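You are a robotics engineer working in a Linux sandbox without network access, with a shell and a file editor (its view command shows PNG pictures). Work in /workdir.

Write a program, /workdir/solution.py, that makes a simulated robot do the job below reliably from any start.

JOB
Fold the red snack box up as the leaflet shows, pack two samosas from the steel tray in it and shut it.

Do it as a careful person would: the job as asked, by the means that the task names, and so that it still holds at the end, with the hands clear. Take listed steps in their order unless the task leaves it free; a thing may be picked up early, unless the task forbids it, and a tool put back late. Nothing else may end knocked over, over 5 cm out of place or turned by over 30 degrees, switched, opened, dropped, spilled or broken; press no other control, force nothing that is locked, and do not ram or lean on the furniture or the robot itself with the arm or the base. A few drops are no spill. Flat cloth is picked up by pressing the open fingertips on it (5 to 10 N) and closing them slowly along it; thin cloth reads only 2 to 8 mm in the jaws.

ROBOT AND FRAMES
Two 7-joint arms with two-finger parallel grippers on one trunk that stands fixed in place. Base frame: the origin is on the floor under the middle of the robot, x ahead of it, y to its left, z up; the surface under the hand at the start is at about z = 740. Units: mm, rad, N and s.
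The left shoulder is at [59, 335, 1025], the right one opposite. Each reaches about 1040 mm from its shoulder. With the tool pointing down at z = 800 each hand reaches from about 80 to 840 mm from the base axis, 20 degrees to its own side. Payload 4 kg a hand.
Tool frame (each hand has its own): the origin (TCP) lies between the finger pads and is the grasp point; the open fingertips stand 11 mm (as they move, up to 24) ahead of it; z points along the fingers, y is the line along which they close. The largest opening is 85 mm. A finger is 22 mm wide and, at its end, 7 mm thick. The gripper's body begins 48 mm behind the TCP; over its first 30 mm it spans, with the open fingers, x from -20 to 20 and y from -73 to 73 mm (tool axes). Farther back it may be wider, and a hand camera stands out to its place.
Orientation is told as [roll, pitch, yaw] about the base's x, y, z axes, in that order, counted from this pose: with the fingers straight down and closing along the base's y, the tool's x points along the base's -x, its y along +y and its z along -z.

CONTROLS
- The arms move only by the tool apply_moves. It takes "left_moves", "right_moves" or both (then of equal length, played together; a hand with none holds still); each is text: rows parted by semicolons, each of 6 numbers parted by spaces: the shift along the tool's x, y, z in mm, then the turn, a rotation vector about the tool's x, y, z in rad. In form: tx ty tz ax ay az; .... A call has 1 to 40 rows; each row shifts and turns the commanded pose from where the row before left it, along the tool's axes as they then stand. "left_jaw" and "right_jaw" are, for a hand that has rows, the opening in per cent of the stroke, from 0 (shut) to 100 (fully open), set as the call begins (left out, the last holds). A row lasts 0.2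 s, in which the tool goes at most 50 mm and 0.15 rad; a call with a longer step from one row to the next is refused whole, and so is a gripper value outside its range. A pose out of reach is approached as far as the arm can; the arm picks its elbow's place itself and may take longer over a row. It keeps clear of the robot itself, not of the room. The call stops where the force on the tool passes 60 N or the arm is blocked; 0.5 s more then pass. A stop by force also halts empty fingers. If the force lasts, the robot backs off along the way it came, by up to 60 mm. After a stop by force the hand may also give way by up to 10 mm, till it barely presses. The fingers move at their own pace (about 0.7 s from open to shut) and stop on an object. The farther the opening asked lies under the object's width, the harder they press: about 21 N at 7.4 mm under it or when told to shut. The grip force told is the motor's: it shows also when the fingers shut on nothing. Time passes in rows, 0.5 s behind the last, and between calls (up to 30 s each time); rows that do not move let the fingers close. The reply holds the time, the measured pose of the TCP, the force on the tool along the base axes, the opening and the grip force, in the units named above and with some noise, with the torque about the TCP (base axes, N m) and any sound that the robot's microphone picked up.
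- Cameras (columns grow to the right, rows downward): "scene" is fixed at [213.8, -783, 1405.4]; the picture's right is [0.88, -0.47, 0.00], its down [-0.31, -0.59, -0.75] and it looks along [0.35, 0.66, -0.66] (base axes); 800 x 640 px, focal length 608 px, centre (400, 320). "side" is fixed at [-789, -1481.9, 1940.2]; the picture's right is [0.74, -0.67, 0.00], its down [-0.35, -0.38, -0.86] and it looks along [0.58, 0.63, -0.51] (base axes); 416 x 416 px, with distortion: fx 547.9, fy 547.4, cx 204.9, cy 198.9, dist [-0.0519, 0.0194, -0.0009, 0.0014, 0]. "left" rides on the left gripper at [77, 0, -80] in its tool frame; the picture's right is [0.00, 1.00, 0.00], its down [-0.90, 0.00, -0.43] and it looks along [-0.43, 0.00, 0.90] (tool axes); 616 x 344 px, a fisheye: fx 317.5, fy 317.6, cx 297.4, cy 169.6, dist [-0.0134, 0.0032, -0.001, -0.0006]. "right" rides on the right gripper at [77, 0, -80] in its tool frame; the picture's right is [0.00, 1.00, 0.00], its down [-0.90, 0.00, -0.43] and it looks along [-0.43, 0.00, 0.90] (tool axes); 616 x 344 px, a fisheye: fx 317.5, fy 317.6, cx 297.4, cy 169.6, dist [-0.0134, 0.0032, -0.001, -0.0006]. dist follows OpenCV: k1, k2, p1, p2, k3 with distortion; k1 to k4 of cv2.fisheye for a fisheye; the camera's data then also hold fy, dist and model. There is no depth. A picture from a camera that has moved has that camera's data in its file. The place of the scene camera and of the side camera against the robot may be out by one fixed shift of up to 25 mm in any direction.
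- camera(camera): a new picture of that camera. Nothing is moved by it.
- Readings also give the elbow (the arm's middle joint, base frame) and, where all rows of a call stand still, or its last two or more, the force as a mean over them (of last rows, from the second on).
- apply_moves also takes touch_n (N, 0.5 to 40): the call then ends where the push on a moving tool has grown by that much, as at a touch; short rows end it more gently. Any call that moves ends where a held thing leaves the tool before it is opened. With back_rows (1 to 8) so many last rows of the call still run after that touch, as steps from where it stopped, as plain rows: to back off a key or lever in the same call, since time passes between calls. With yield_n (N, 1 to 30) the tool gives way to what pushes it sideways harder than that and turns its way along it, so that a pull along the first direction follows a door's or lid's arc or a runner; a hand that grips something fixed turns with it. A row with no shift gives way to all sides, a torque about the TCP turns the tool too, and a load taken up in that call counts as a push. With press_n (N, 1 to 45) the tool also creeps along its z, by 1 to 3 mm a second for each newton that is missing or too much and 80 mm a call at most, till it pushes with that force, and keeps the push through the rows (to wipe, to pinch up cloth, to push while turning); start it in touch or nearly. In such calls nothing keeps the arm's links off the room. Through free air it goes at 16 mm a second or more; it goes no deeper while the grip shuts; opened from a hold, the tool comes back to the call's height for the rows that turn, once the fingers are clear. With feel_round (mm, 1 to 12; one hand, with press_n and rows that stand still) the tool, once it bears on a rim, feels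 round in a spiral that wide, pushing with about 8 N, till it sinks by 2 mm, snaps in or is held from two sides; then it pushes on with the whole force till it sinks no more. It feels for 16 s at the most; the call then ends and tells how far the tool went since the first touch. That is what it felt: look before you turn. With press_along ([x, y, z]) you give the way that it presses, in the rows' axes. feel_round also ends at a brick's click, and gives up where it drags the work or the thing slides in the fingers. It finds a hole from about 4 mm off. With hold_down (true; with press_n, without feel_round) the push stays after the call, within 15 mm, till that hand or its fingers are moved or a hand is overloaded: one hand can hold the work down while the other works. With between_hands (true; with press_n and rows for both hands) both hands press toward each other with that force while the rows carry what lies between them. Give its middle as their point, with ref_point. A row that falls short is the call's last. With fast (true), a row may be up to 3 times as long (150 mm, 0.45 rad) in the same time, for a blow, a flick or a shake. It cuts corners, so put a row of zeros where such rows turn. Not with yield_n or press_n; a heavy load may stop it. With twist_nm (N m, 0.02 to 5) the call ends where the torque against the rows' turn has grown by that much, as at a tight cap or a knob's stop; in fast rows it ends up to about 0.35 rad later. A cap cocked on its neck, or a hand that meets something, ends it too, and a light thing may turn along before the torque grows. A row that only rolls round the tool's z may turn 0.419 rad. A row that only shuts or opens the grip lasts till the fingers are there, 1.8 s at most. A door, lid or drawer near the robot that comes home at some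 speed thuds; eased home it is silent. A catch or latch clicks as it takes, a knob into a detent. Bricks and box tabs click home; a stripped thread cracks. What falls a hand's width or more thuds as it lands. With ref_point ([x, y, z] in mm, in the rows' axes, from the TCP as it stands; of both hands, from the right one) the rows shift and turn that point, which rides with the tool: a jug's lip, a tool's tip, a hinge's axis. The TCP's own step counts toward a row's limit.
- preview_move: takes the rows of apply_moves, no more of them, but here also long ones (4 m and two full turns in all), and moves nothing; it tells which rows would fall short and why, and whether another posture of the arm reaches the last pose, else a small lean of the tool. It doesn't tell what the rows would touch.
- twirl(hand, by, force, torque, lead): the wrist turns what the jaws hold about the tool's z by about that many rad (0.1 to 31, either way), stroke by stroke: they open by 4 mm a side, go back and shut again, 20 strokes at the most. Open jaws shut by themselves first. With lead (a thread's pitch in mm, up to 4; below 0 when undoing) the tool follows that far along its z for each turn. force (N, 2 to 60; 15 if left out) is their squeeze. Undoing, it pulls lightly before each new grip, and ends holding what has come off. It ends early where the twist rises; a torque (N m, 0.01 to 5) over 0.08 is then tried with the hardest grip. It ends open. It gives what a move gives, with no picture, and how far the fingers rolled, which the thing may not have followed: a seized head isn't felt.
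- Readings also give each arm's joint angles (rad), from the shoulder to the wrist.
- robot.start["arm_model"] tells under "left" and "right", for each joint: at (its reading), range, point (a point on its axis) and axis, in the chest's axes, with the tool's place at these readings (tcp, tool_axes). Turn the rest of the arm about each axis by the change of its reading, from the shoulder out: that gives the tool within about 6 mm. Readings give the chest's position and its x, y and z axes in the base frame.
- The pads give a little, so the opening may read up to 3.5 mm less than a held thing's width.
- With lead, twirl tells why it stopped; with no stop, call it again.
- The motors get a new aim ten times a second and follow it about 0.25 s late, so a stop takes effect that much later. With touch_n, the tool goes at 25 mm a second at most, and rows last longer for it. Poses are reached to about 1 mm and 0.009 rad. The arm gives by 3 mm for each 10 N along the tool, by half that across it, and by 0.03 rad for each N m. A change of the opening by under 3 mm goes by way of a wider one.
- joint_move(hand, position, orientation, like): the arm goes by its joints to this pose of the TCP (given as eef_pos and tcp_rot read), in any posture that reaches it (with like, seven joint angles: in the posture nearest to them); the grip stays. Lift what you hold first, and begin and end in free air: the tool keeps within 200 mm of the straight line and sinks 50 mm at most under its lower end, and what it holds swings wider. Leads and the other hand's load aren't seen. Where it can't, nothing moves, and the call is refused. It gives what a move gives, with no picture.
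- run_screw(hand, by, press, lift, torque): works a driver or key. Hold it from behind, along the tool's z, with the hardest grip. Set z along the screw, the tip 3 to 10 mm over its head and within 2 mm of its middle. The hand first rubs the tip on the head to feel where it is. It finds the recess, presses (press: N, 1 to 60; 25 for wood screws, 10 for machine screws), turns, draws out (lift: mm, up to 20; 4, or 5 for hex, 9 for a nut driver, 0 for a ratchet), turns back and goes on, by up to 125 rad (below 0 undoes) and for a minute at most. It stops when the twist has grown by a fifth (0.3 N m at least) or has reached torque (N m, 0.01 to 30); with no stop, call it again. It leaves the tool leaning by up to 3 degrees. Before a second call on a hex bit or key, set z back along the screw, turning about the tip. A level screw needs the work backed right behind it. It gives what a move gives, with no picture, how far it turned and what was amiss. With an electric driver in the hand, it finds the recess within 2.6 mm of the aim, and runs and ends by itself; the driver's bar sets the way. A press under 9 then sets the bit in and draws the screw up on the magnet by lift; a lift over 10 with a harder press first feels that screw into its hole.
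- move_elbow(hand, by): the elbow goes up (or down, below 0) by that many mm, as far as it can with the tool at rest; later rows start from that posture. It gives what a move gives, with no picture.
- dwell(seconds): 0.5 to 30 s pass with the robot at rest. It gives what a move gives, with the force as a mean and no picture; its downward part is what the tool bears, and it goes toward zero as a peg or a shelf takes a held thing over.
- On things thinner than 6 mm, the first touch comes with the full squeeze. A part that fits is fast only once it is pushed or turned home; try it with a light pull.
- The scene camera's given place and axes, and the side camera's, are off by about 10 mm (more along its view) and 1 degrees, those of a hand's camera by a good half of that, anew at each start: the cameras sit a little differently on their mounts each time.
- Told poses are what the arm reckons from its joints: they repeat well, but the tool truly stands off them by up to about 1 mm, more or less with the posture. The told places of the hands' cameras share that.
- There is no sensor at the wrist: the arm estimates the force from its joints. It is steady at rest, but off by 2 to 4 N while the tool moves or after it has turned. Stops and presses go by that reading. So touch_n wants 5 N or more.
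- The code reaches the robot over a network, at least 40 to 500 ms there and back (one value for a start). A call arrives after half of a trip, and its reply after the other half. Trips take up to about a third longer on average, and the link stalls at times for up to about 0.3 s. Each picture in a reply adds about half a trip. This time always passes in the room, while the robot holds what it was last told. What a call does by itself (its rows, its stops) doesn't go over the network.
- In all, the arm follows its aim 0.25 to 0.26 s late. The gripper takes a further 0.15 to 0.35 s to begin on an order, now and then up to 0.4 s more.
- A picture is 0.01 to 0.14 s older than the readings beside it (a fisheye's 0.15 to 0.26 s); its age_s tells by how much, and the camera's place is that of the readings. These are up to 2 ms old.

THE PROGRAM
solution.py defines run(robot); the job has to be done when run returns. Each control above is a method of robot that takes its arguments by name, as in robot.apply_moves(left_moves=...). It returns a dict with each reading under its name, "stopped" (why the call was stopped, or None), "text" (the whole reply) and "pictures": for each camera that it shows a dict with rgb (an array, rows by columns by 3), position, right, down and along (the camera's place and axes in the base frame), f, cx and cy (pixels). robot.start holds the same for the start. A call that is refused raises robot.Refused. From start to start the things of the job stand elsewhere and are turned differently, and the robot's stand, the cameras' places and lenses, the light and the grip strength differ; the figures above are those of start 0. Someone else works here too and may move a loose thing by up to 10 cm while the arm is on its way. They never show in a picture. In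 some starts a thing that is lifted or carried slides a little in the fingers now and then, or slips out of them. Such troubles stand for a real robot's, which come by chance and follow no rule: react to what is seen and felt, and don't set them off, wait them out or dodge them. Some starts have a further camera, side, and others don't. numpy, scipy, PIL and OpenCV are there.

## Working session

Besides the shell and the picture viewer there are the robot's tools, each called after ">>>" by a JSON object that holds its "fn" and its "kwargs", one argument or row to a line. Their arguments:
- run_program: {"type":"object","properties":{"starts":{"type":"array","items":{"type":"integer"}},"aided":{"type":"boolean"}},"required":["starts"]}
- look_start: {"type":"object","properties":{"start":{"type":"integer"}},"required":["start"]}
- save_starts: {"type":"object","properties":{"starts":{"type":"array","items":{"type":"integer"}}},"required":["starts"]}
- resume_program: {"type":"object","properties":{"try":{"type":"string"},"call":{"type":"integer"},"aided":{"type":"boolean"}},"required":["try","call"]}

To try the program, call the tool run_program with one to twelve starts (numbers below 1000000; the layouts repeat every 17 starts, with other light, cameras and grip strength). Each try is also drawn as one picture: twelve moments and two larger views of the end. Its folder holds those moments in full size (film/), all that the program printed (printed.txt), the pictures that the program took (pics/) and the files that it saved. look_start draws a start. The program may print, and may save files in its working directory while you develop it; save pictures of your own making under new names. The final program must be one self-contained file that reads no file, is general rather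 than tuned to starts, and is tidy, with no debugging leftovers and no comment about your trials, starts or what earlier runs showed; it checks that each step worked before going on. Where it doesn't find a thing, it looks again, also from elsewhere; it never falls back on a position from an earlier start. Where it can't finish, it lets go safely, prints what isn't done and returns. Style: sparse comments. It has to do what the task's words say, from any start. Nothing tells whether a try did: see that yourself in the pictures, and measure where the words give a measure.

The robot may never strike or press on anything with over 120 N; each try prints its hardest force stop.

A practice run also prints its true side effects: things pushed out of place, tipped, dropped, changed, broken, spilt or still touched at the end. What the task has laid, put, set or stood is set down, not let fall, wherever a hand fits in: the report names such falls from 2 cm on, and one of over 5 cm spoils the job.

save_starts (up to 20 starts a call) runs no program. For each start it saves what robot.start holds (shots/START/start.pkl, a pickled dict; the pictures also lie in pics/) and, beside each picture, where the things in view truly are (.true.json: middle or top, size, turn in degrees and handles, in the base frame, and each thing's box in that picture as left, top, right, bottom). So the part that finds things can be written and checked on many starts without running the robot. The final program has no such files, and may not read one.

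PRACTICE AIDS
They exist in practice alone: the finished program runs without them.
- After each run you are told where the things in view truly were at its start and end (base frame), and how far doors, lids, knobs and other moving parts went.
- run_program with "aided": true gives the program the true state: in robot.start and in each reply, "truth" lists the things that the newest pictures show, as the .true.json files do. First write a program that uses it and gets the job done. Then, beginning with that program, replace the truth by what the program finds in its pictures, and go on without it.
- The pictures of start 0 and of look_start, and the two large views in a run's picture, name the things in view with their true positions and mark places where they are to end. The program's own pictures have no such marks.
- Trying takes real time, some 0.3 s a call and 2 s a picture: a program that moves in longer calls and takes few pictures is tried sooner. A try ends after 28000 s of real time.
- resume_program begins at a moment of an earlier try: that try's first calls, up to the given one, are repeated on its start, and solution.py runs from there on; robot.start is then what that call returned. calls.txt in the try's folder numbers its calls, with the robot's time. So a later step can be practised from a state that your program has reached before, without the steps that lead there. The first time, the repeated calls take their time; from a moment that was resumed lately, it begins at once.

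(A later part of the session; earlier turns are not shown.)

```bash
cd /workdir; wc -l src/*.py; cat src/a_head.py src/b_model.py
```

```text
   54 src/a_head.py
  128 src/b_model.py
  253 src/c_vision.py
  284 src/d_rig.py
  290 src/e_steps.py
  317 src/f_job.py
 1326 total
"""Fold the snack box as its leaflet shows, pack two samosas and shut the lid.

Box frame: origin in the middle of the base, u across the box (away from the robot),
v towards the front wall, h up from the table. Lengths in mm, angles in degrees.
"""
from collections import namedtuple
from contextlib import suppress
from functools import partial

import cv2
import numpy as np
from scipy.spatial.transform import Rotation

LEFT, RIGHT = 'left', 'right'
HANDS = (LEFT, RIGHT)
TABLE = 740.0
DEG = np.pi / 180
DOWN = np.diag([-1.0, 1.0, -1.0])


class Failed(Exception):
    """A step could not be done."""


def rot(axis, angle):
    x, y, z = axis
    k = np.array([[0, -z, y], [z, 0, -x], [-y, x, 0]])
    return np.eye(3) + np.sin(angle * DEG) * k + (1 - np.cos(angle * DEG)) * k @ k


def rx(angle):
    return rot((1, 0, 0), angle)


def ry(angle):
    return rot((0, 1, 0), angle)


def rz(angle):
    return rot((0, 0, 1), angle)


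def unit(angle):
    return np.array([np.cos(angle * DEG), np.sin(angle * DEG)])


def normed(v):
    return v / (np.linalg.norm(v, axis=-1, keepdims=True) + 1e-12)


def dot(a, b):
    return (a * b).sum(-1)


# ---------------------------------------------------------------- the box

CARD = 3.0
WALL = 49.0
SIDE_U, EAR_V, END_V, WING_U, LID = 96.5, 88.3, 91.6, 92.1, 172.6
TOP = 6.8


def strip(v0, w0, v1, w1):
    return [(-w0, v0), (w0, v0), (w1, v1), (-w1, v1)]


def blank():
    """Panels as name: (parent, a point of the crease, its axis, outline in the flat blank)."""
    front, back = END_V + WALL, -END_V - WALL
    panels = {
        'base': (None, (0, 0), (0, 0), strip(-END_V, SIDE_U, END_V, SIDE_U)),
        'front': ('base', (0, END_V), (1, 0), strip(END_V, 96.5, front, 96.5)),
        'top': ('front', (0, front), (1, 0), strip(front, 92.3, front + TOP, 92.3)),
        'inner': ('top', (0, front + TOP), (1, 0), strip(front + TOP, 92.3, 195.6, 92.3)),
        'back': ('base', (0, -END_V), (-1, 0), strip(-END_V, 96.5, back, 96.5)),
        'lid': ('back', (0, back), (-1, 0), strip(back, WING_U, back - LID, WING_U)),
        'flap': ('lid', (0, back - LID), (-1, 0), strip(back - LID, 86.6, -353.8, 76.6)),
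    }
    side = [(SIDE_U, -EAR_V), (145.5, -EAR_V), (145.5, EAR_V), (SIDE_U, EAR_V)]
    wing = [(WING_U + d, back - s) for s, d in
            ((5, 0), (8, 9), (15, 20), (26, 29), (49, 41), (149, 41), (166, 0))]
    for s in (1, -1):
        panels['side', s] = ('base', (s * SIDE_U, 0), (0, -s), np.multiply(side, (s, 1)))
        panels['wing', s] = ('lid', (s * WING_U, 0), (0, -s), np.multiply(wing, (s, 1)))
        for e, end in ((1, 149), (-1, 143.7)):
            ear = [(99.5, EAR_V), (143.7, EAR_V), (143.7, end - 19), (133, end), (99.5, end)]
            panels['ear', s, e] = (('side', s), (0, e * EAR_V), (e, 0), np.multiply(ear, (s, e)))
    return panels


class Panel:
    def __init__(self, parent, point, axis, outline):
        self.parent = parent
        self.point, self.axis = np.r_[point, 0.0], np.r_[axis, 0.0]
        corners = np.array(outline, float)
        edges = np.roll(corners, -1, 0) - corners
        out = normed(edges[:, ::-1] * (1, -1))
        self.out = out * np.sign(dot(corners - corners.mean(0), out))[:, None]
        self.reach = dot(corners, self.out)
        marks = []
        for corner, edge, out in zip(corners, edges, self.out):
            n = max(1, int(np.linalg.norm(edge) / 6))
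            marks += [np.r_[corner + edge * (k + 0.5) / n, normed(edge), out] for k in range(n)]
        self.marks = np.array(marks)


PANELS = {name: Panel(*spec) for name, spec in blank().items()}
NAMES = list(PANELS)
STATE = ['x', 'y', 'turn'] + NAMES[1:]
CARRIES = np.eye(len(NAMES), dtype=bool)
for child, name in enumerate(NAMES[1:], 1):
    CARRIES[:, child] |= CARRIES[:, NAMES.index(PANELS[name].parent)]
WOOD, GREY, RED = 0, 1, 2


class Box:
    """Place of the base and the angle of every crease."""

    def __init__(self, values):
        self.values = np.array(values, float)
        self.origin = np.r_[self.values[:2], TABLE]
        self.axes = rz(self.values[2])
        frames = {'base': (self.axes, self.origin + (0, 0, CARD / 2))}
        for name in NAMES[1:]:
            panel = PANELS[name]
            R, t = frames[panel.parent]
            Q = R @ rot(panel.axis, self[name])
            frames[name] = Q, t + (R - Q) @ panel.point
        self.frames = frames

    def __getitem__(self, key):
        return self.values[STATE.index(key)]

    def changed(self, changes):
        values = self.values.copy()
        for key, value in changes.items():
            values[STATE.index(key)] = value
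        return Box(values)

    def world(self, point):
        return self.origin + np.asarray(point, float) @ self.axes.T

    def local(self, point):
        return (np.asarray(point, float) - self.origin) @ self.axes

    def cast(self, eye, points):
        """Colour and panel that the rays from eye through points meet first."""
        depth = np.full(len(points), np.inf)
        colour, owner = np.full(len(points), WOOD), np.full(len(points), -1)
        for k, (name, panel) in enumerate(PANELS.items()):
            R, t = self.frames[name]
            o, d = (eye - t) @ R, (points - eye) @ R
            face = np.sign(o[2]) * CARD / 2
            for w, tone in ((face, GREY if face > 0 else RED), (-face, WOOD)):
                s = (w - o[2]) / (d[:, 2] + 1e-9)
                hit = ((o[:2] + s[:, None] * d[:, :2]) @ panel.out.T < panel.reach + 0.01).all(1)
                hit &= (s > 0) & (s < depth)
                depth[hit], colour[hit], owner[hit] = s[hit], tone, k
        return colour, owner

    def outline(self, eye, pixel):
        """Points on the borders of grey or red faces that show against another colour."""
        parts = []
        for k, (name, panel) in enumerate(PANELS.items()):
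            R, t = self.frames[name]
            face = np.sign((eye - t) @ R[:, 2]) * CARD / 2
            m = panel.marks
            parts.append(np.c_[m[:, :2] @ R[:, :2].T + t + face * R[:, 2], m[:, 2:4] @ R[:, :2].T,
                               m[:, 4:] @ R[:, :2].T, np.tile((k, GREY if face > 0 else RED), (len(m), 1))])
        m = np.vstack(parts)
        points, owner, colour = m[:, :3], m[:, 9].astype(int), m[:, 10].astype(int)
        across = normed(np.cross(points - eye, m[:, 3:6]))
        step = np.maximum(np.linalg.norm(points - eye, axis=1) * pixel, 0.8)
        across *= (np.sign(dot(across, m[:, 6:9])) * step)[:, None]
        keep = np.arange(len(points))
        for k in (-1, 4.5, 1.5, -3.5):
            seen, first = self.cast(eye, points[keep] + k * across[keep])
            same = seen == colour[keep]
            keep = keep[same & (first == owner[keep]) if k == -1 else same == (k < 0)]
        return points[keep], across[keep], owner[keep], colour[keep]
```

```bash
cd /workdir; cat src/d_rig.py
```

```text
# ---------------------------------------------------------------- moving

CLOSED = (0, 0, 24.2)
OPEN = 85.0
NEAREST, FARTHEST, WRIST_BEND = 268, 700, 108
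YAW_GAP = {LEFT: -30, RIGHT: 20}


class Blocked(Exception):
    """A move ended early."""


class OutOfReach(Blocked):
    """The arm fell short of a row."""


class Moved(Exception):
    """The box is no longer where it was."""


class Slipped(Exception):
    """A move ended because something left the fingers."""


def attitude(yaw, slant=0, lean=0):
    """Hand turned by yaw, its wrist tipped by slant towards +u and by lean towards +v."""
    return rx(-lean) @ ry(slant) @ rz(yaw)


def pad(side, opening):
    """The end of one finger's pad, in the tool frame."""
    return 0, side * opening / 2, tip_length(opening)


def room(hand, pose):
    """How far the wrist stays inside the arm's reach, and short of the end of its bend."""
    distance = np.linalg.norm(pose[0] - WRIST * pose[1][:, 2] - SHOULDER[hand])
    return min(FARTHEST - distance, distance - NEAREST, 3 * (WRIST_BEND - abs(posture(hand, pose)[5])))


def posture(hand, pose, swivel=15):
    """Joint angles for a pose, with the elbow up and the wrist unflipped."""
    s = -1 if hand == LEFT else 1
    w = pose[0] - WRIST * pose[1][:, 2] - SHOULDER[hand]
    n, w = min(np.linalg.norm(w), UPPER_ARM + FOREARM - 1), normed(w)
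    lift = np.arccos((UPPER_ARM ** 2 + n * n - FOREARM ** 2) / (2 * UPPER_ARM * n))
    bend = np.arccos((n * n - UPPER_ARM ** 2 - FOREARM ** 2) / (2 * UPPER_ARM * FOREARM)) / DEG
    y = rot(w, swivel * s) @ normed(np.cross((0, 0, 1), w))
    z = np.cos(lift) * w + np.sin(lift) * np.cross(w, y)
    upper = np.c_[np.cross(y, z), y, z]
    shoulder, wrist = (Rotation.from_matrix(m).as_euler('ZYZ', degrees=True)
                       for m in (upper, (upper @ ry(bend)).T @ pose[1] @ rz(180)))
    if abs(wrist[0]) > 90:
        wrist = wrist * (1, -1, 1) + (180, 0, 180)
    return (np.r_[shoulder, bend, wrist] * (s, 1, -s, 1, -s, 1, -s) + 180) % 360 - 180


def tilt_and_yaw(hand, R):
    """The yaw is counted so that turning never crosses the gap of the last joint."""
    axis = np.cross((0, 0, 1), -R[:, 2])
    tilt = normed(axis) * np.arctan2(np.linalg.norm(axis), -R[2, 2])
    rest = Rotation.from_rotvec(-tilt).as_matrix() @ R @ DOWN
    return np.r_[tilt / DEG, (np.arctan2(rest[1, 0], rest[0, 0]) / DEG - YAW_GAP[hand]) % 360 + YAW_GAP[hand]]


def between(hand, a, b, step, turn):
    """Poses from a to b in rows of at most step mm and turn degrees."""
    q0, q1 = tilt_and_yaw(hand, a[1]), tilt_and_yaw(hand, b[1])
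    if abs(q1[3] - q0[3]) > 320:
        q1[3] -= 360 * np.sign(q1[3] - q0[3])
    angle = np.linalg.norm(q1[:3] - q0[:3]) + abs(q1[3] - q0[3])
    n = max(1, int(np.ceil(max(np.linalg.norm(b[0] - a[0]) / step, angle / turn))))
    return [(p, Rotation.from_rotvec(q[:3] * DEG).as_matrix() @ rz(q[3]) @ DOWN)
            for p, q in zip(np.linspace(a[0], b[0], n + 1), np.linspace(q0, q1, n + 1))][1:]


def as_rows(poses):
    return '; '.join('%.3f %.3f %.3f %.5f %.5f %.5f' % (
        *(b[0] - a[0]) @ a[1], *Rotation.from_matrix(a[1].T @ b[1]).as_rotvec()) for a, b in zip(poses, poses[1:]))


class Rig:
    """The two hands, their cameras and what is known of the box."""

    def __init__(self, robot):
        self.robot, self.reading = robot, robot.start
        self.aim = {hand: self.measured(hand) for hand in HANDS}
        self.mounts = {camera: np.zeros(6) for camera in HANDS + ('scene',)}
        self.box = self.fit = self.holder = self.held = None
        self.clicks = self.packed = self.tries = 0
        self.locked = {}

    def measured(self, hand):
        return tool_pose(self.reading, hand)

    def opening(self, hand):
        return self.reading[hand + '_opening']

    def force(self, hand):
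        return np.array(self.reading[hand + '_contact_force']) @ self.box.axes

    def tip(self, hand, tip=CLOSED):
        p, R = self.measured(hand)
        return self.box.local(p + R @ tip)

    def at(self, point, turn, tip=CLOSED):
        """The pose that puts the tool's point tip at a point of the box frame."""
        R = self.box.axes @ turn @ DOWN
        return self.box.world(point) - R @ tip, R

    def shifted(self, hand, shift):
        return self.aim[hand][0] + self.box.axes @ shift, self.aim[hand][1]

    def easiest(self, hand, options, poses):
        """The first option whose poses are well within reach, else the one nearest to that."""
        rooms = [min(0, *(room(hand, pose) for pose in poses(option))) for option in options]
        return options[int(np.argmax(rooms))]

    def note(self, reply):
        self.reading = reply
        self.clicks += reply['text'].count('click')

    def sync(self, hand):
        self.aim[hand] = self.measured(hand)

    def wait(self, seconds):
        self.note(self.robot.dwell(seconds=seconds))

    def play(self, paths, **options):
        """Runs the rows of one or both hands; True if a touch ended them."""
        for k in range(0, len(next(iter(paths.values()))), 40):
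            chunk = {hand: path[k:k + 40] for hand, path in paths.items()}
            rows = {hand + '_moves': as_rows([self.aim[hand]] + path) for hand, path in chunk.items()}
            self.note(self.robot.apply_moves(**rows, **options))
            text, stopped = self.reading['text'], self.reading['stopped']
            short = 'out of reach' in text
            for hand, path in chunk.items():
                self.aim[hand] = self.measured(hand) if stopped or short or 'press_n' in options else path[-1]
            if 'left the tool' in text:
                raise Slipped()
            if short:
                raise OutOfReach('a place is out of reach')
            if stopped and not {'touch_n', 'press_n'} & set(options):
                raise Blocked(stopped)
            if stopped:
                return True
        return False

    def move(self, hand, *poses, step=40, turn=8, jaw=None, **options):
        if jaw is not None:
            options[hand + '_jaw'] = float(np.clip(100 * jaw / OPEN, 0, 100))
        path = [self.aim[hand]]
        for pose in poses:
            path += between(hand, path[-1], pose, step, turn)
        try:
            return self.play({hand: path[1:]}, **options)
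        except Slipped:
            nearest = np.argmin([np.linalg.norm(p - self.aim[hand][0]) for p, _ in path])
            return self.move(hand, *path[min(nearest + 1, len(path) - 1):], step=step, turn=turn, **options)

    def shift(self, hand, shift, **options):
        return self.move(hand, self.shifted(hand, shift), **options)

    def jaw(self, hand, opening, rows=4, **options):
        self.move(hand, *[self.aim[hand]] * rows, jaw=opening, **options)

    def travel(self, hand, *poses, **options):
        """A move through free air; afterwards the aim is where the hand really is."""
        try:
            self.move(hand, *poses, poses[-1], poses[-1], **options)
        except OutOfReach:
            self.move(hand, *poses[-1:] * 3, **options)
        self.sync(hand)

    def straighten(self, hand, pose=None):
        """Takes the arm by its joints into its plain posture, if it has strayed from that."""
        target = pose or self.aim[hand]
        plain = posture(hand, target)
        if pose or np.abs(np.array(self.reading[hand + '_joint angles']) / DEG - plain).max() > 50:
            angles = Rotation.from_matrix(target[1] @ DOWN).as_euler('xyz')
            self.note(self.robot.joint_move(hand=hand, position=target[0].tolist(), orientation=angles.tolist(),
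                                            like=(plain * DEG).tolist()))
            self.sync(hand)

    def viewpoint(self, hand, point, height, yaw=180, lean=0):
        def pose(option):
            return self.at((*point, 0), attitude(yaw, option[0], lean + option[1]), (0, 0, height))
        return pose(self.easiest(hand, [(0, 0), (-10, 0), (-10, 8), (-20, 10), (-25, 20)], lambda o: [pose(o)]))

    def lookout(self, hand, endwise=False):
        """A pose at the hand's own end of the box, with the camera looking across the box or along it."""
        u, v, yaw = {LEFT: ((50, 160, 180), (-40, 130, 250)), RIGHT: ((50, -170, 180), (-40, -190, 100))}[hand][endwise]
        return self.viewpoint(hand, (u, v), 340 if hand == RIGHT and self.box['back'] > 15 else 220, yaw)

    def home(self, hand):
        if hand == self.holder:
            self.let_go()
        pose = self.lookout(hand)
        top, now = (self.box.local(p[0])[2] for p in (pose, self.aim[hand]))
        try:
            self.travel(hand, self.shifted(hand, (0, 0, np.clip(top - now, 0, top - 110))), pose)
            self.straighten(hand)
        except OutOfReach:
            self.straighten(hand, pose)

    def hold(self, hand, point, lean, force, preload=(0, 0)):
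        """Presses the base on the table with shut fingers, pushing sideways by preload newtons."""
        if self.holder == hand and self.held == (point, lean, force, preload):
            return
        if self.holder:
            self.let_go() if self.holder == hand else self.home(self.holder)
        slant = self.easiest(hand, (0, -10, 10, -20, -30), lambda s: [self.at((*point, 0), attitude(180, s, lean))])
        turn = attitude(180, slant, lean)
        self.travel(hand, self.at((*point, 100), turn), self.at((*point, 65), turn), jaw=0)
        if (self.move(hand, self.at((*point, 16), turn), step=5, touch_n=12)
                or not self.shift(hand, (0, 0, -22), step=3, touch_n=5) or self.tip(hand)[2] > 14):
            raise Blocked('no base under the hand')
        self.holder, self.held = hand, (point, lean, force, preload)
        inward = normed((SHOULDER[hand] - self.aim[hand][0]) * (1, 1, 0)) @ self.box.axes
        down = self.aim[hand][1].T @ (0, 0, -1)
        for share in (1, 0.8, 0.6):
            self.strain = share * (inward * force / 6 + np.r_[preload, 0] / 1.3)
            if not self.move(hand, *[self.aim[hand]] * 4, *[self.shifted(hand, self.strain)] * 5,
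                             press_n=share * force, hold_down=True, press_along=down.tolist()):
                break

    def let_go(self):
        hand, self.holder = self.holder, None
        self.travel(hand, *[self.shifted(hand, (0, 0, up) - self.strain) for up in (0, 10, 20, 30, 90)])

    def view(self, camera):
        picture = self.robot.camera(camera=camera)['pictures'][camera]
        return View(camera, picture, self.reading).mount(self.mounts[camera])

    def look(self, expected=None, others=(), views=()):
        """Measures the box anew and returns how far it has moved.

        Expected angles are for creases just bent; others are what else may have come of that.
        """
        expected = expected or {}
        self.wait(0.5)
        views = [*views, *map(self.view, HANDS)]
        guess = self.box.changed({**expected, **self.locked})
        spread = [10, 10, 4] + [0.05 if k in self.locked else 12 if k in expected else 4 if abs(guess[k]) > 3 else 1
                                for k in STATE[3:]]

        def match(box):
            return sum(view.match(box) for view in views)

        def worth(fit):
            surprise = max(abs(fit.box[k] - angle) for k, angle in expected.items())
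            return match(fit.box) + 2 * fit.score() - min(surprise, 25)

        fit = Fit(views, guess, spread, self.mounts)
        if others:
            place = dict(zip(STATE[:3], fit.box.values))
            rivals = [self.box] + [guess.changed(other) for other in others]
            rivals = [max(box, box.changed(place), key=match) for box in rivals]
            fit = max([fit] + [Fit(views, box, spread, self.mounts) for box in sorted(rivals, key=match)[-3:]], key=worth)
        if fit.support()[0] < 0.6:
            places = search_box(views, fit.box, np.array((132, 132)), guess['turn'] + np.arange(-30, 31, 5))
            fit = max([fit] + [Fit(views, box, spread, self.mounts) for box in places], key=Fit.score)
        self.fit = fit
        if fit.support()[0] < 0.45:
            raise Blocked('the box is not to be seen')
        moved = np.linalg.norm(fit.box.origin - self.box.origin)
        self.box = fit.box
        return moved



    def inspect(self, expected, others):
        """Like look, but each free hand looks from two places."""
        self.wait(0.5)
        free = [hand for hand in HANDS if hand != self.holder]
        views = [self.view(hand) for hand in free]
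        for hand in free:
            self.travel(hand, self.lookout(hand, endwise=True))
        self.look(expected, others, views)

    def confirm(self):
        """Looks again just before the work, which is begun anew if the box lies elsewhere."""
        if self.look() > 12:
            raise Moved()
```

```bash
cd /workdir; cat src/e_steps.py
```

```text
# ---------------------------------------------------------------- folding

LOCKED = {('side', 1): 89.5, ('side', -1): 89.5, ('ear', 1, 1): 89.5, ('ear', -1, 1): 89.5,
          'front': 89.5, 'top': 85, 'inner': 95}


def fold_side(rig, extra, s):
    """Rubs the side's edge up with one pad of the open hand, then bends the side well past upright."""
    name, turn, tip = ('side', s), attitude(90, 3 * s), pad(-s, OPEN)

    def at(u, v, h):
        return rig.at((u * s, v, h), turn, tip)

    def edge(angle):
        return WALL * (unit(angle) - (1, 0))

    def face(angle):
        u, h = (SIDE_U, 1.5) + 39 * unit(angle) + 0.5 * unit(angle + 90)
        return at(u, -30, h)

    rig.hold(LEFT, (-30 * s, 45), 30, 40, (8 * s, 0))
    rig.travel(RIGHT, at(150, -70, 130), at(150, 5, 90), jaw=OPEN)
    rig.confirm()
    if rig.box[name] < 12:
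        rig.move(RIGHT, at(150, 5, 8))
        rig.move(RIGHT, at(150, 5, -1.5), at(132.5 - extra, 5, -1.5), step=5)
        rig.move(RIGHT, *[at(132.5 - extra + u, 5, h) for u, h in map(edge, range(4, 41, 4))])
        rig.move(RIGHT, at(150, 5, 25), step=10)
    else:
        rig.move(RIGHT, at(152, 5, 25))
    rig.move(RIGHT, at(152, -30, 3), step=10)
    over = 147 + extra
    rig.move(RIGHT, *[at(140.5 + u, -30, max(3, h - 11)) for u, h in map(edge, range(15, 76, 6))],
             *map(face, np.linspace(82, over, 9)))
    rig.wait(6)
    rig.move(RIGHT, *map(face, np.linspace(over - 12, 72, 6)))
    rig.shift(RIGHT, (0, -20, 70))
    rig.home(RIGHT)


def fold_ear(rig, extra, s, e):
    """Sweeps an ear inwards with the shut fingers."""
    hand, yaw, over = (LEFT, 250, 135 + extra) if e > 0 else (RIGHT, 100 - 10 * s, 155 + extra / 2)
    if e > 0:
        rig.hold(RIGHT, (0, -50), -30, 35)
    else:
        rig.hold(LEFT, (0, 55), 30, 30)

    def at(slant, angle, h=10, clear=0):
        turn = attitude(yaw, slant, 10 * e)
        along, out = np.r_[unit(90 + angle) * (s, e), 0], np.r_[unit(angle) * (s, e), 0]
        finger = np.abs(out @ turn[:, :2]) @ (11, 7)
        return rig.at(((SIDE_U + 1.5) * s, EAR_V * e, h) + 40 * along + (1.5 + finger + clear) * out, turn)

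    slant = rig.easiest(hand, (0, -10, 10, -20), lambda k: [at(k, a, h, 24 * (a == 0))
                                                            for a in (0, 60, over) for h in (10, 110)])
    rig.travel(hand, at(slant, 0, 110, 24), jaw=0)
    rig.confirm()
    rig.move(hand, at(slant, 0, 10, 24), at(slant, 0, 10, 8), *[at(slant, a) for a in np.linspace(5, over, 16)], step=20)
    rig.wait(5)
    rig.move(hand, *[at(slant, a) for a in np.linspace(over - 15, 60, 5)], at(slant, 60, 100), step=20)
    rig.home(hand)


def inner_point(front, top, inner, r):
    """v and h of the inner wall's red face, r from its crease."""
    return ((END_V, 1.5) + WALL * unit(front) + TOP * unit(front + top)
            + r * unit(front + top + inner) + 1.5 * unit(front + top + inner - 90))


def fold_front(rig, extra):
    """Rubs the front edge up, raises the front wall and rolls its two strips over the ears."""
    def at(point, lean, slant=0):
        return rig.at((0, *point), attitude(180, slant, lean), (0, 7, 24.2))

    rig.hold(RIGHT, (0, -50), -30, 35)
    rig.travel(LEFT, at((203, 100), -3), jaw=0)
    rig.confirm()
    slant = rig.easiest(LEFT, (0, -10, -20, -30), lambda k: [at((200, 12), 25, k), at((54, 50), 0, k)])
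    rig.move(LEFT, at((203, 8), -3))
    if inner_point(rig.box['front'], rig.box['top'], rig.box['inner'], 48)[1] < 14:
        rig.move(LEFT, at((203, -1.5), -3), at((187 - extra, -1.5), -3), step=5)
        rig.move(LEFT, *[at((v - extra, h), -3) for v, h in ((187, 8), (184, 18), (177, 31), (167, 44))], step=5)
        rig.wait(3)
    rig.move(LEFT, at((203, 30), 0), at((200, 12), 25, slant), at((185, 12), 25, slant), step=10)
    path = [inner_point(a, 21, 9, 48) - 15 * unit(65) for a in (10, 20, 30)]
    path += [inner_point(a, 22, 9, 34) for a in range(45, 90, 11)]
    rig.move(LEFT, *[at(point, 25, slant) for point in path], step=5)
    path = []
    for a in range(45, 121, 15):
        top = np.interp(a, (30, 60, 120), (22, 30, 34))
        point = inner_point(89, top, a - top, 34) - (0, np.interp(a, (60, 120), (0, 3)))
        path.append(at(point, np.interp(a, (30, 90), (25, 0)), slant))
    rig.move(LEFT, *path, step=2)
    rig.wait(5)
    rig.move(LEFT, *[at(point, 0, slant) for point in ((52, 60), (65, 90), (100, 115), (160, 125))], step=15)
    rig.home(LEFT)


def lock_front(rig, extra):
    """Pinches the inner wall against the front wall and presses the wall's top till the tabs click."""
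    def at(point, opening, lean, slant):
        return rig.at((0, *point), attitude(180, slant, lean), pad(-1, opening))

    rig.hold(RIGHT, (0, -50), -30, 35)
    slant = rig.easiest(LEFT, (0, -10, -20, -30), lambda k: [at((150, 28), OPEN, 45, k), at((90, 17), 9, 0, k)])
    rig.travel(LEFT, at((180, 90), OPEN, 45, slant), jaw=OPEN)
    rig.move(LEFT, at((150, 28), OPEN, 45, slant))
    rig.move(LEFT, *[at(point, OPEN, 45, slant) for point in ((125, 27), (110, 30), (94, 31))], step=6)
    for a in (70, 85, 100, 112, 124, 136, 148, 160, 170):
        top = np.interp(a, (70, 120, 170), (22, 25, 45))
        outer = np.array((93.5, np.interp(a, (70, 110, 170), (31, 28, 18))))
        v, h = inner_point(89, top, a - top, 36) - outer
        opening = np.hypot(v, h)
        rig.move(LEFT, *[at(outer, opening, np.arctan2(h, -v) / DEG, slant)] * 2, jaw=opening, step=4)
    rig.move(LEFT, *[rig.at((0, EAR_V, 17), attitude(180, slant))] * 4, jaw=0)
    rig.let_go()
    turn = rig.easiest(RIGHT, [attitude(90, *tilt) for tilt in ((-20, -20), (-20, -10), (-20, 0), (-20, 15))],
                       lambda k: [rig.at((-75, 85, 54), k)])
    rig.move(RIGHT, rig.at((-75, 50, 100), turn), rig.at((-75, 85, 70), turn))
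    rig.shift(RIGHT, (0, -3, -32 - extra), step=2)
    for opening in (13.5, 0, 13, 0, 13):
        rig.jaw(LEFT, opening, 5)
        if opening and rig.clicks >= 2:
            break
    rig.shift(RIGHT, (-10, -20, 70))
    rig.home(RIGHT)
    rig.jaw(LEFT, 40, 3)
    rig.home(LEFT)


def fold_back(rig, extra):
    """Tips the box to get a finger under the lid, swings the lid up and pushes the back wall upright."""
    def at(point, slant):
        return rig.at((0, *point), attitude(90, slant, -35), (-11, 0, 24.2))

    def under_lid(rise, r):
        return at((-END_V, -1.5) + WALL * unit(172) + r * unit(180 - rise), slant)

    def behind(angle, r=60):
        return at((-END_V, 1.5) + r * unit(180 - angle), slant)

    def tipped(angle, h=22):
        return rig.at((0, 93, 0) + rx(-angle) @ (0, EAR_V - 93, h), attitude(180, grip_slant, angle))

    rig.locked = LOCKED
    slant = rig.easiest(RIGHT, (0, 10, -10, 20, -20, -30), lambda k: [at((-375, 18), k), at((-90, 60), k)])
    grip_slant = rig.easiest(LEFT, (0, -10, -20), lambda k: [rig.at((0, EAR_V, 22), attitude(180, k, -9))])
    if rig.box['back'] + rig.box['lid'] < 12:
        rig.travel(LEFT, tipped(0, 90), jaw=40)
        rig.travel(RIGHT, at((-375, 90), slant), jaw=0)
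        rig.confirm()
        rig.move(LEFT, tipped(0))
        rig.jaw(LEFT, 3.4)
        rig.move(LEFT, *map(tipped, (3, 6, 9 + extra / 2)))
        rig.move(RIGHT, at((-375, 18), slant), at((-334, 18), slant), step=20)
        rig.move(LEFT, *map(tipped, (6, 3, 0)))
        rig.jaw(LEFT, 34, 3)
        rig.shift(LEFT, (0, 0, 70))
        rig.hold(LEFT, (0, -12), 25, 35)
    else:
        rig.hold(LEFT, (0, -12), 25, 35)
        rig.travel(RIGHT, at((-410, 280), slant), at((-385, 18), slant), at((-334, 18), slant), jaw=0)
    rig.box = rig.box.changed({'back': 44, 'lid': 30})
    rig.move(RIGHT, *[under_lid(rise, 193) for rise in (15, 30, 45, 60, 75, 90, 103)])
    rig.move(RIGHT, behind(80), behind(88), behind(95), step=20)
    rig.wait(3)
    rig.move(RIGHT, *map(behind, (85, 70, 55, 40)), at((-185, 15), slant))
    rig.move(RIGHT, at((-140, 15), slant), behind(28, 34), behind(43, 37), behind(58, 40), behind(78, 41),
             behind(95 + extra, 41), step=10)
    rig.wait(5)
    rig.move(RIGHT, *[behind(angle, 43) for angle in (73, 58, 43, 33)], at((-260, 50), slant))
    rig.move(RIGHT, at((-300, 200), slant), rig.at((20, -280, 300), attitude(120, 0, -15)))
    rig.home(RIGHT)


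def on_lid(rig, point, turn, tip=CLOSED, back=0):
    """A pose in the lid's frame: u across, f out of its grey face, s up from its crease."""
    wall, lid = rig.box['back'] - back / 2, rig.box['lid'] - back / 2
    frame = rx(90 - wall - lid)
    crease = np.r_[0, (-END_V, 1.5) + WALL * unit(180 - wall)]
    return rig.at(crease + frame @ point, frame @ turn, tip)


def over_wing(rig, s):
    return on_lid(rig, (135 * s, 0, 240), attitude(180, 0, 90 - rig.box['back'] - rig.box['lid']))


def roll_wing(rig, extra, s):
    """Grips a wing from above and turns it inwards."""
    def grip(slant, angle, height=134):
        spin = rz(angle * s)
        return on_lid(rig, (WING_U * s, 0, height) + spin @ (31 * s, 0, 0), spin @ attitude(180, slant * s))

    rig.hold(LEFT, (0, -55), 20, 42)
    slant = rig.easiest(RIGHT, (14, 11, 8), lambda k: [grip(k, 0), grip(k, 118)])
    rig.look()
    start = max(rig.box['wing', s], 0)
    rig.travel(RIGHT, over_wing(rig, s), grip(slant, start, 190), jaw=50)
    rig.move(RIGHT, grip(slant, start))
    rig.jaw(RIGHT, 0)
    rig.move(RIGHT, *[grip(slant, a) for a in np.linspace(start, 118, 12)[1:]], turn=6)
    rig.wait(5)
    rig.move(RIGHT, *[grip(slant, a) for a in np.linspace(118, 70, 5)])
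    rig.jaw(RIGHT, 32, 3)
    rig.move(RIGHT, grip(slant, 70, 200))
    rig.home(RIGHT)


def pinch_wing(rig, extra, s):
    """Takes wing and lid between the fingers and presses the wing flat, so that it stays bent."""
    def fork(u, opening, front, height=140):
        middle = front - opening / 2
        return on_lid(rig, (u * s, middle, height), attitude(180, 0, -0.6 * middle), (0, 0, 23.5))

    rig.hold(LEFT, (0, -55), 20, 42)
    rig.travel(RIGHT, over_wing(rig, s), fork(135, 42, 30, 190), jaw=42)
    rig.move(RIGHT, fork(135, 42, 30))
    rig.move(RIGHT, fork(78 - extra, 42, 30), step=6)
    rig.move(RIGHT, *[fork(78 - extra, *jaws) for jaws in ((42, 30), (30, 24), (20, 17), (7.5, 6.5))], jaw=7.5)
    rig.wait(5)
    rig.move(RIGHT, *[fork(80, 42, 30)] * 3, jaw=42)
    rig.move(RIGHT, fork(135, 42, 30), fork(135, 42, 30, 190), step=15)
    rig.home(RIGHT)


def roll_flap(rig, extra):
    """Grips the flap and bends it forward while drawing the lid back, out of the other arm's way."""
    def grip(share, angle, height=9):
        spin = rx(-angle)
        return on_lid(rig, (20, 0, LID) + spin @ (0, 0, height), spin @ attitude(180, -10), back=34 * share)

    rig.hold(LEFT, (0, 5), 25, 25)
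    rig.look()
    start, over = max(rig.box['flap'], 0), 95 + extra
    rig.travel(RIGHT, grip(0, start, 90), jaw=50)
    rig.move(RIGHT, grip(0, start))
    rig.jaw(RIGHT, 0)
    rig.move(RIGHT, *[grip(k, start + k * (over - start)) for k in np.linspace(0, 1, 10)[1:]], turn=6)
    rig.wait(4)
    rig.move(RIGHT, *[grip(*pair) for pair in ((1, 80), (1, 68), (1, 56), (0.7, 56), (0.4, 56), (0.2, 56))])
    rig.jaw(RIGHT, 42, 3)
    rig.move(RIGHT, grip(0.2, 56, 90))
    rig.home(RIGHT)
    rig.home(LEFT)


def lid_point(back, lid, s, clear=0, flap=0, d=0):
    """v and h of the red face, s along the lid and d along its flap."""
    slope = 180 - back - lid
    return ((-END_V, 1.5) + WALL * unit(180 - back) + s * unit(slope) + d * unit(slope - flap)
            + (1.5 + clear) * unit(slope - flap + 90))


def shut_lid(rig, extra):
    """The right hand lowers the lid; the left tucks the flap in behind the front wall and presses the lid home."""
    def behind(point, slant):
        return rig.at((0, *point), attitude(90, slant, -35), (-11, 0, 24.2))

    def ahead(point, lean, tip):
        return rig.at((0, *point), attitude(180, left_slant, lean), tip)

    def on_flap(lid, flap, d, clear=0, inward=0):
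        return ahead(lid_point(86, lid, LID, clear, flap, d) - (inward, 0), 32, pad(-1, 33))

    left_slant = rig.easiest(LEFT, (0, -10, -20), lambda k: [
        rig.at((0, v, 30), attitude(180, k, lean)) for v, lean in ((120, 45), (65, 8))])
    slant = rig.easiest(RIGHT, (0, 10, 20, -10), lambda k: [behind((-95, 40), k), behind((-220, 130), k)])
    back, lid = rig.box['back'], rig.box['lid']
    rig.move(LEFT, *[ahead(point, 45, (0, 7, 24.2)) for point in ((120, 100), (110, 30), (93.5, 30))], step=20, jaw=0)
    start, clear = lid_point(back, lid, 100, 35), lid_point(back, lid, LID)[0] - 70
    rig.travel(RIGHT, *[behind(point, slant) for point in ((clear, 290), (clear, start[1]), start)], jaw=0)
    rig.move(RIGHT, *[behind(lid_point(*angles, 100), slant) for angles in (
        (back, lid), (55, 32), (70, 36), (85, 40), (91, 47), (91, 57))], step=8)
    rig.shift(LEFT, (0, 40, 10))
    rig.travel(LEFT, ahead((160, 170), 32, pad(-1, 33)), jaw=33)
    rig.look({'back': 85, 'lid': 64})
    rig.move(LEFT, on_flap(64, 53, 24, 25), on_flap(64, 53, 24), on_flap(67, 54, 24), step=15)
    rig.move(RIGHT, *[behind(point, slant) for point in ((-30, 130), (-125, 90), (-115, 40), (-95, 40))], step=20)
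    rig.move(LEFT, *[on_flap(*angles, 0, 2) for angles in (
        (67, 75, 24), (69, 95, 23), (74, 102, 22), (79, 100, 22), (84, 96, 22))], step=3)
    v, h = rig.tip(LEFT, pad(1, 33))[1:] - (0, 1)
    rig.move(LEFT, *[ahead((v, h), 32 - 6 * k, pad(1, 33 + 7 * k)) for k in range(1, 5)], jaw=61)
    rig.move(LEFT, ahead((v + 1, 49 - extra), 8, pad(1, 61)), step=2)
    rig.wait(6)
    rig.shift(LEFT, (0, 0, 15), step=3)
    rig.shift(RIGHT, (0, -60, 60))
    rig.box = rig.box.changed({'back': 0})
    rig.home(LEFT)
    rig.home(RIGHT)
```

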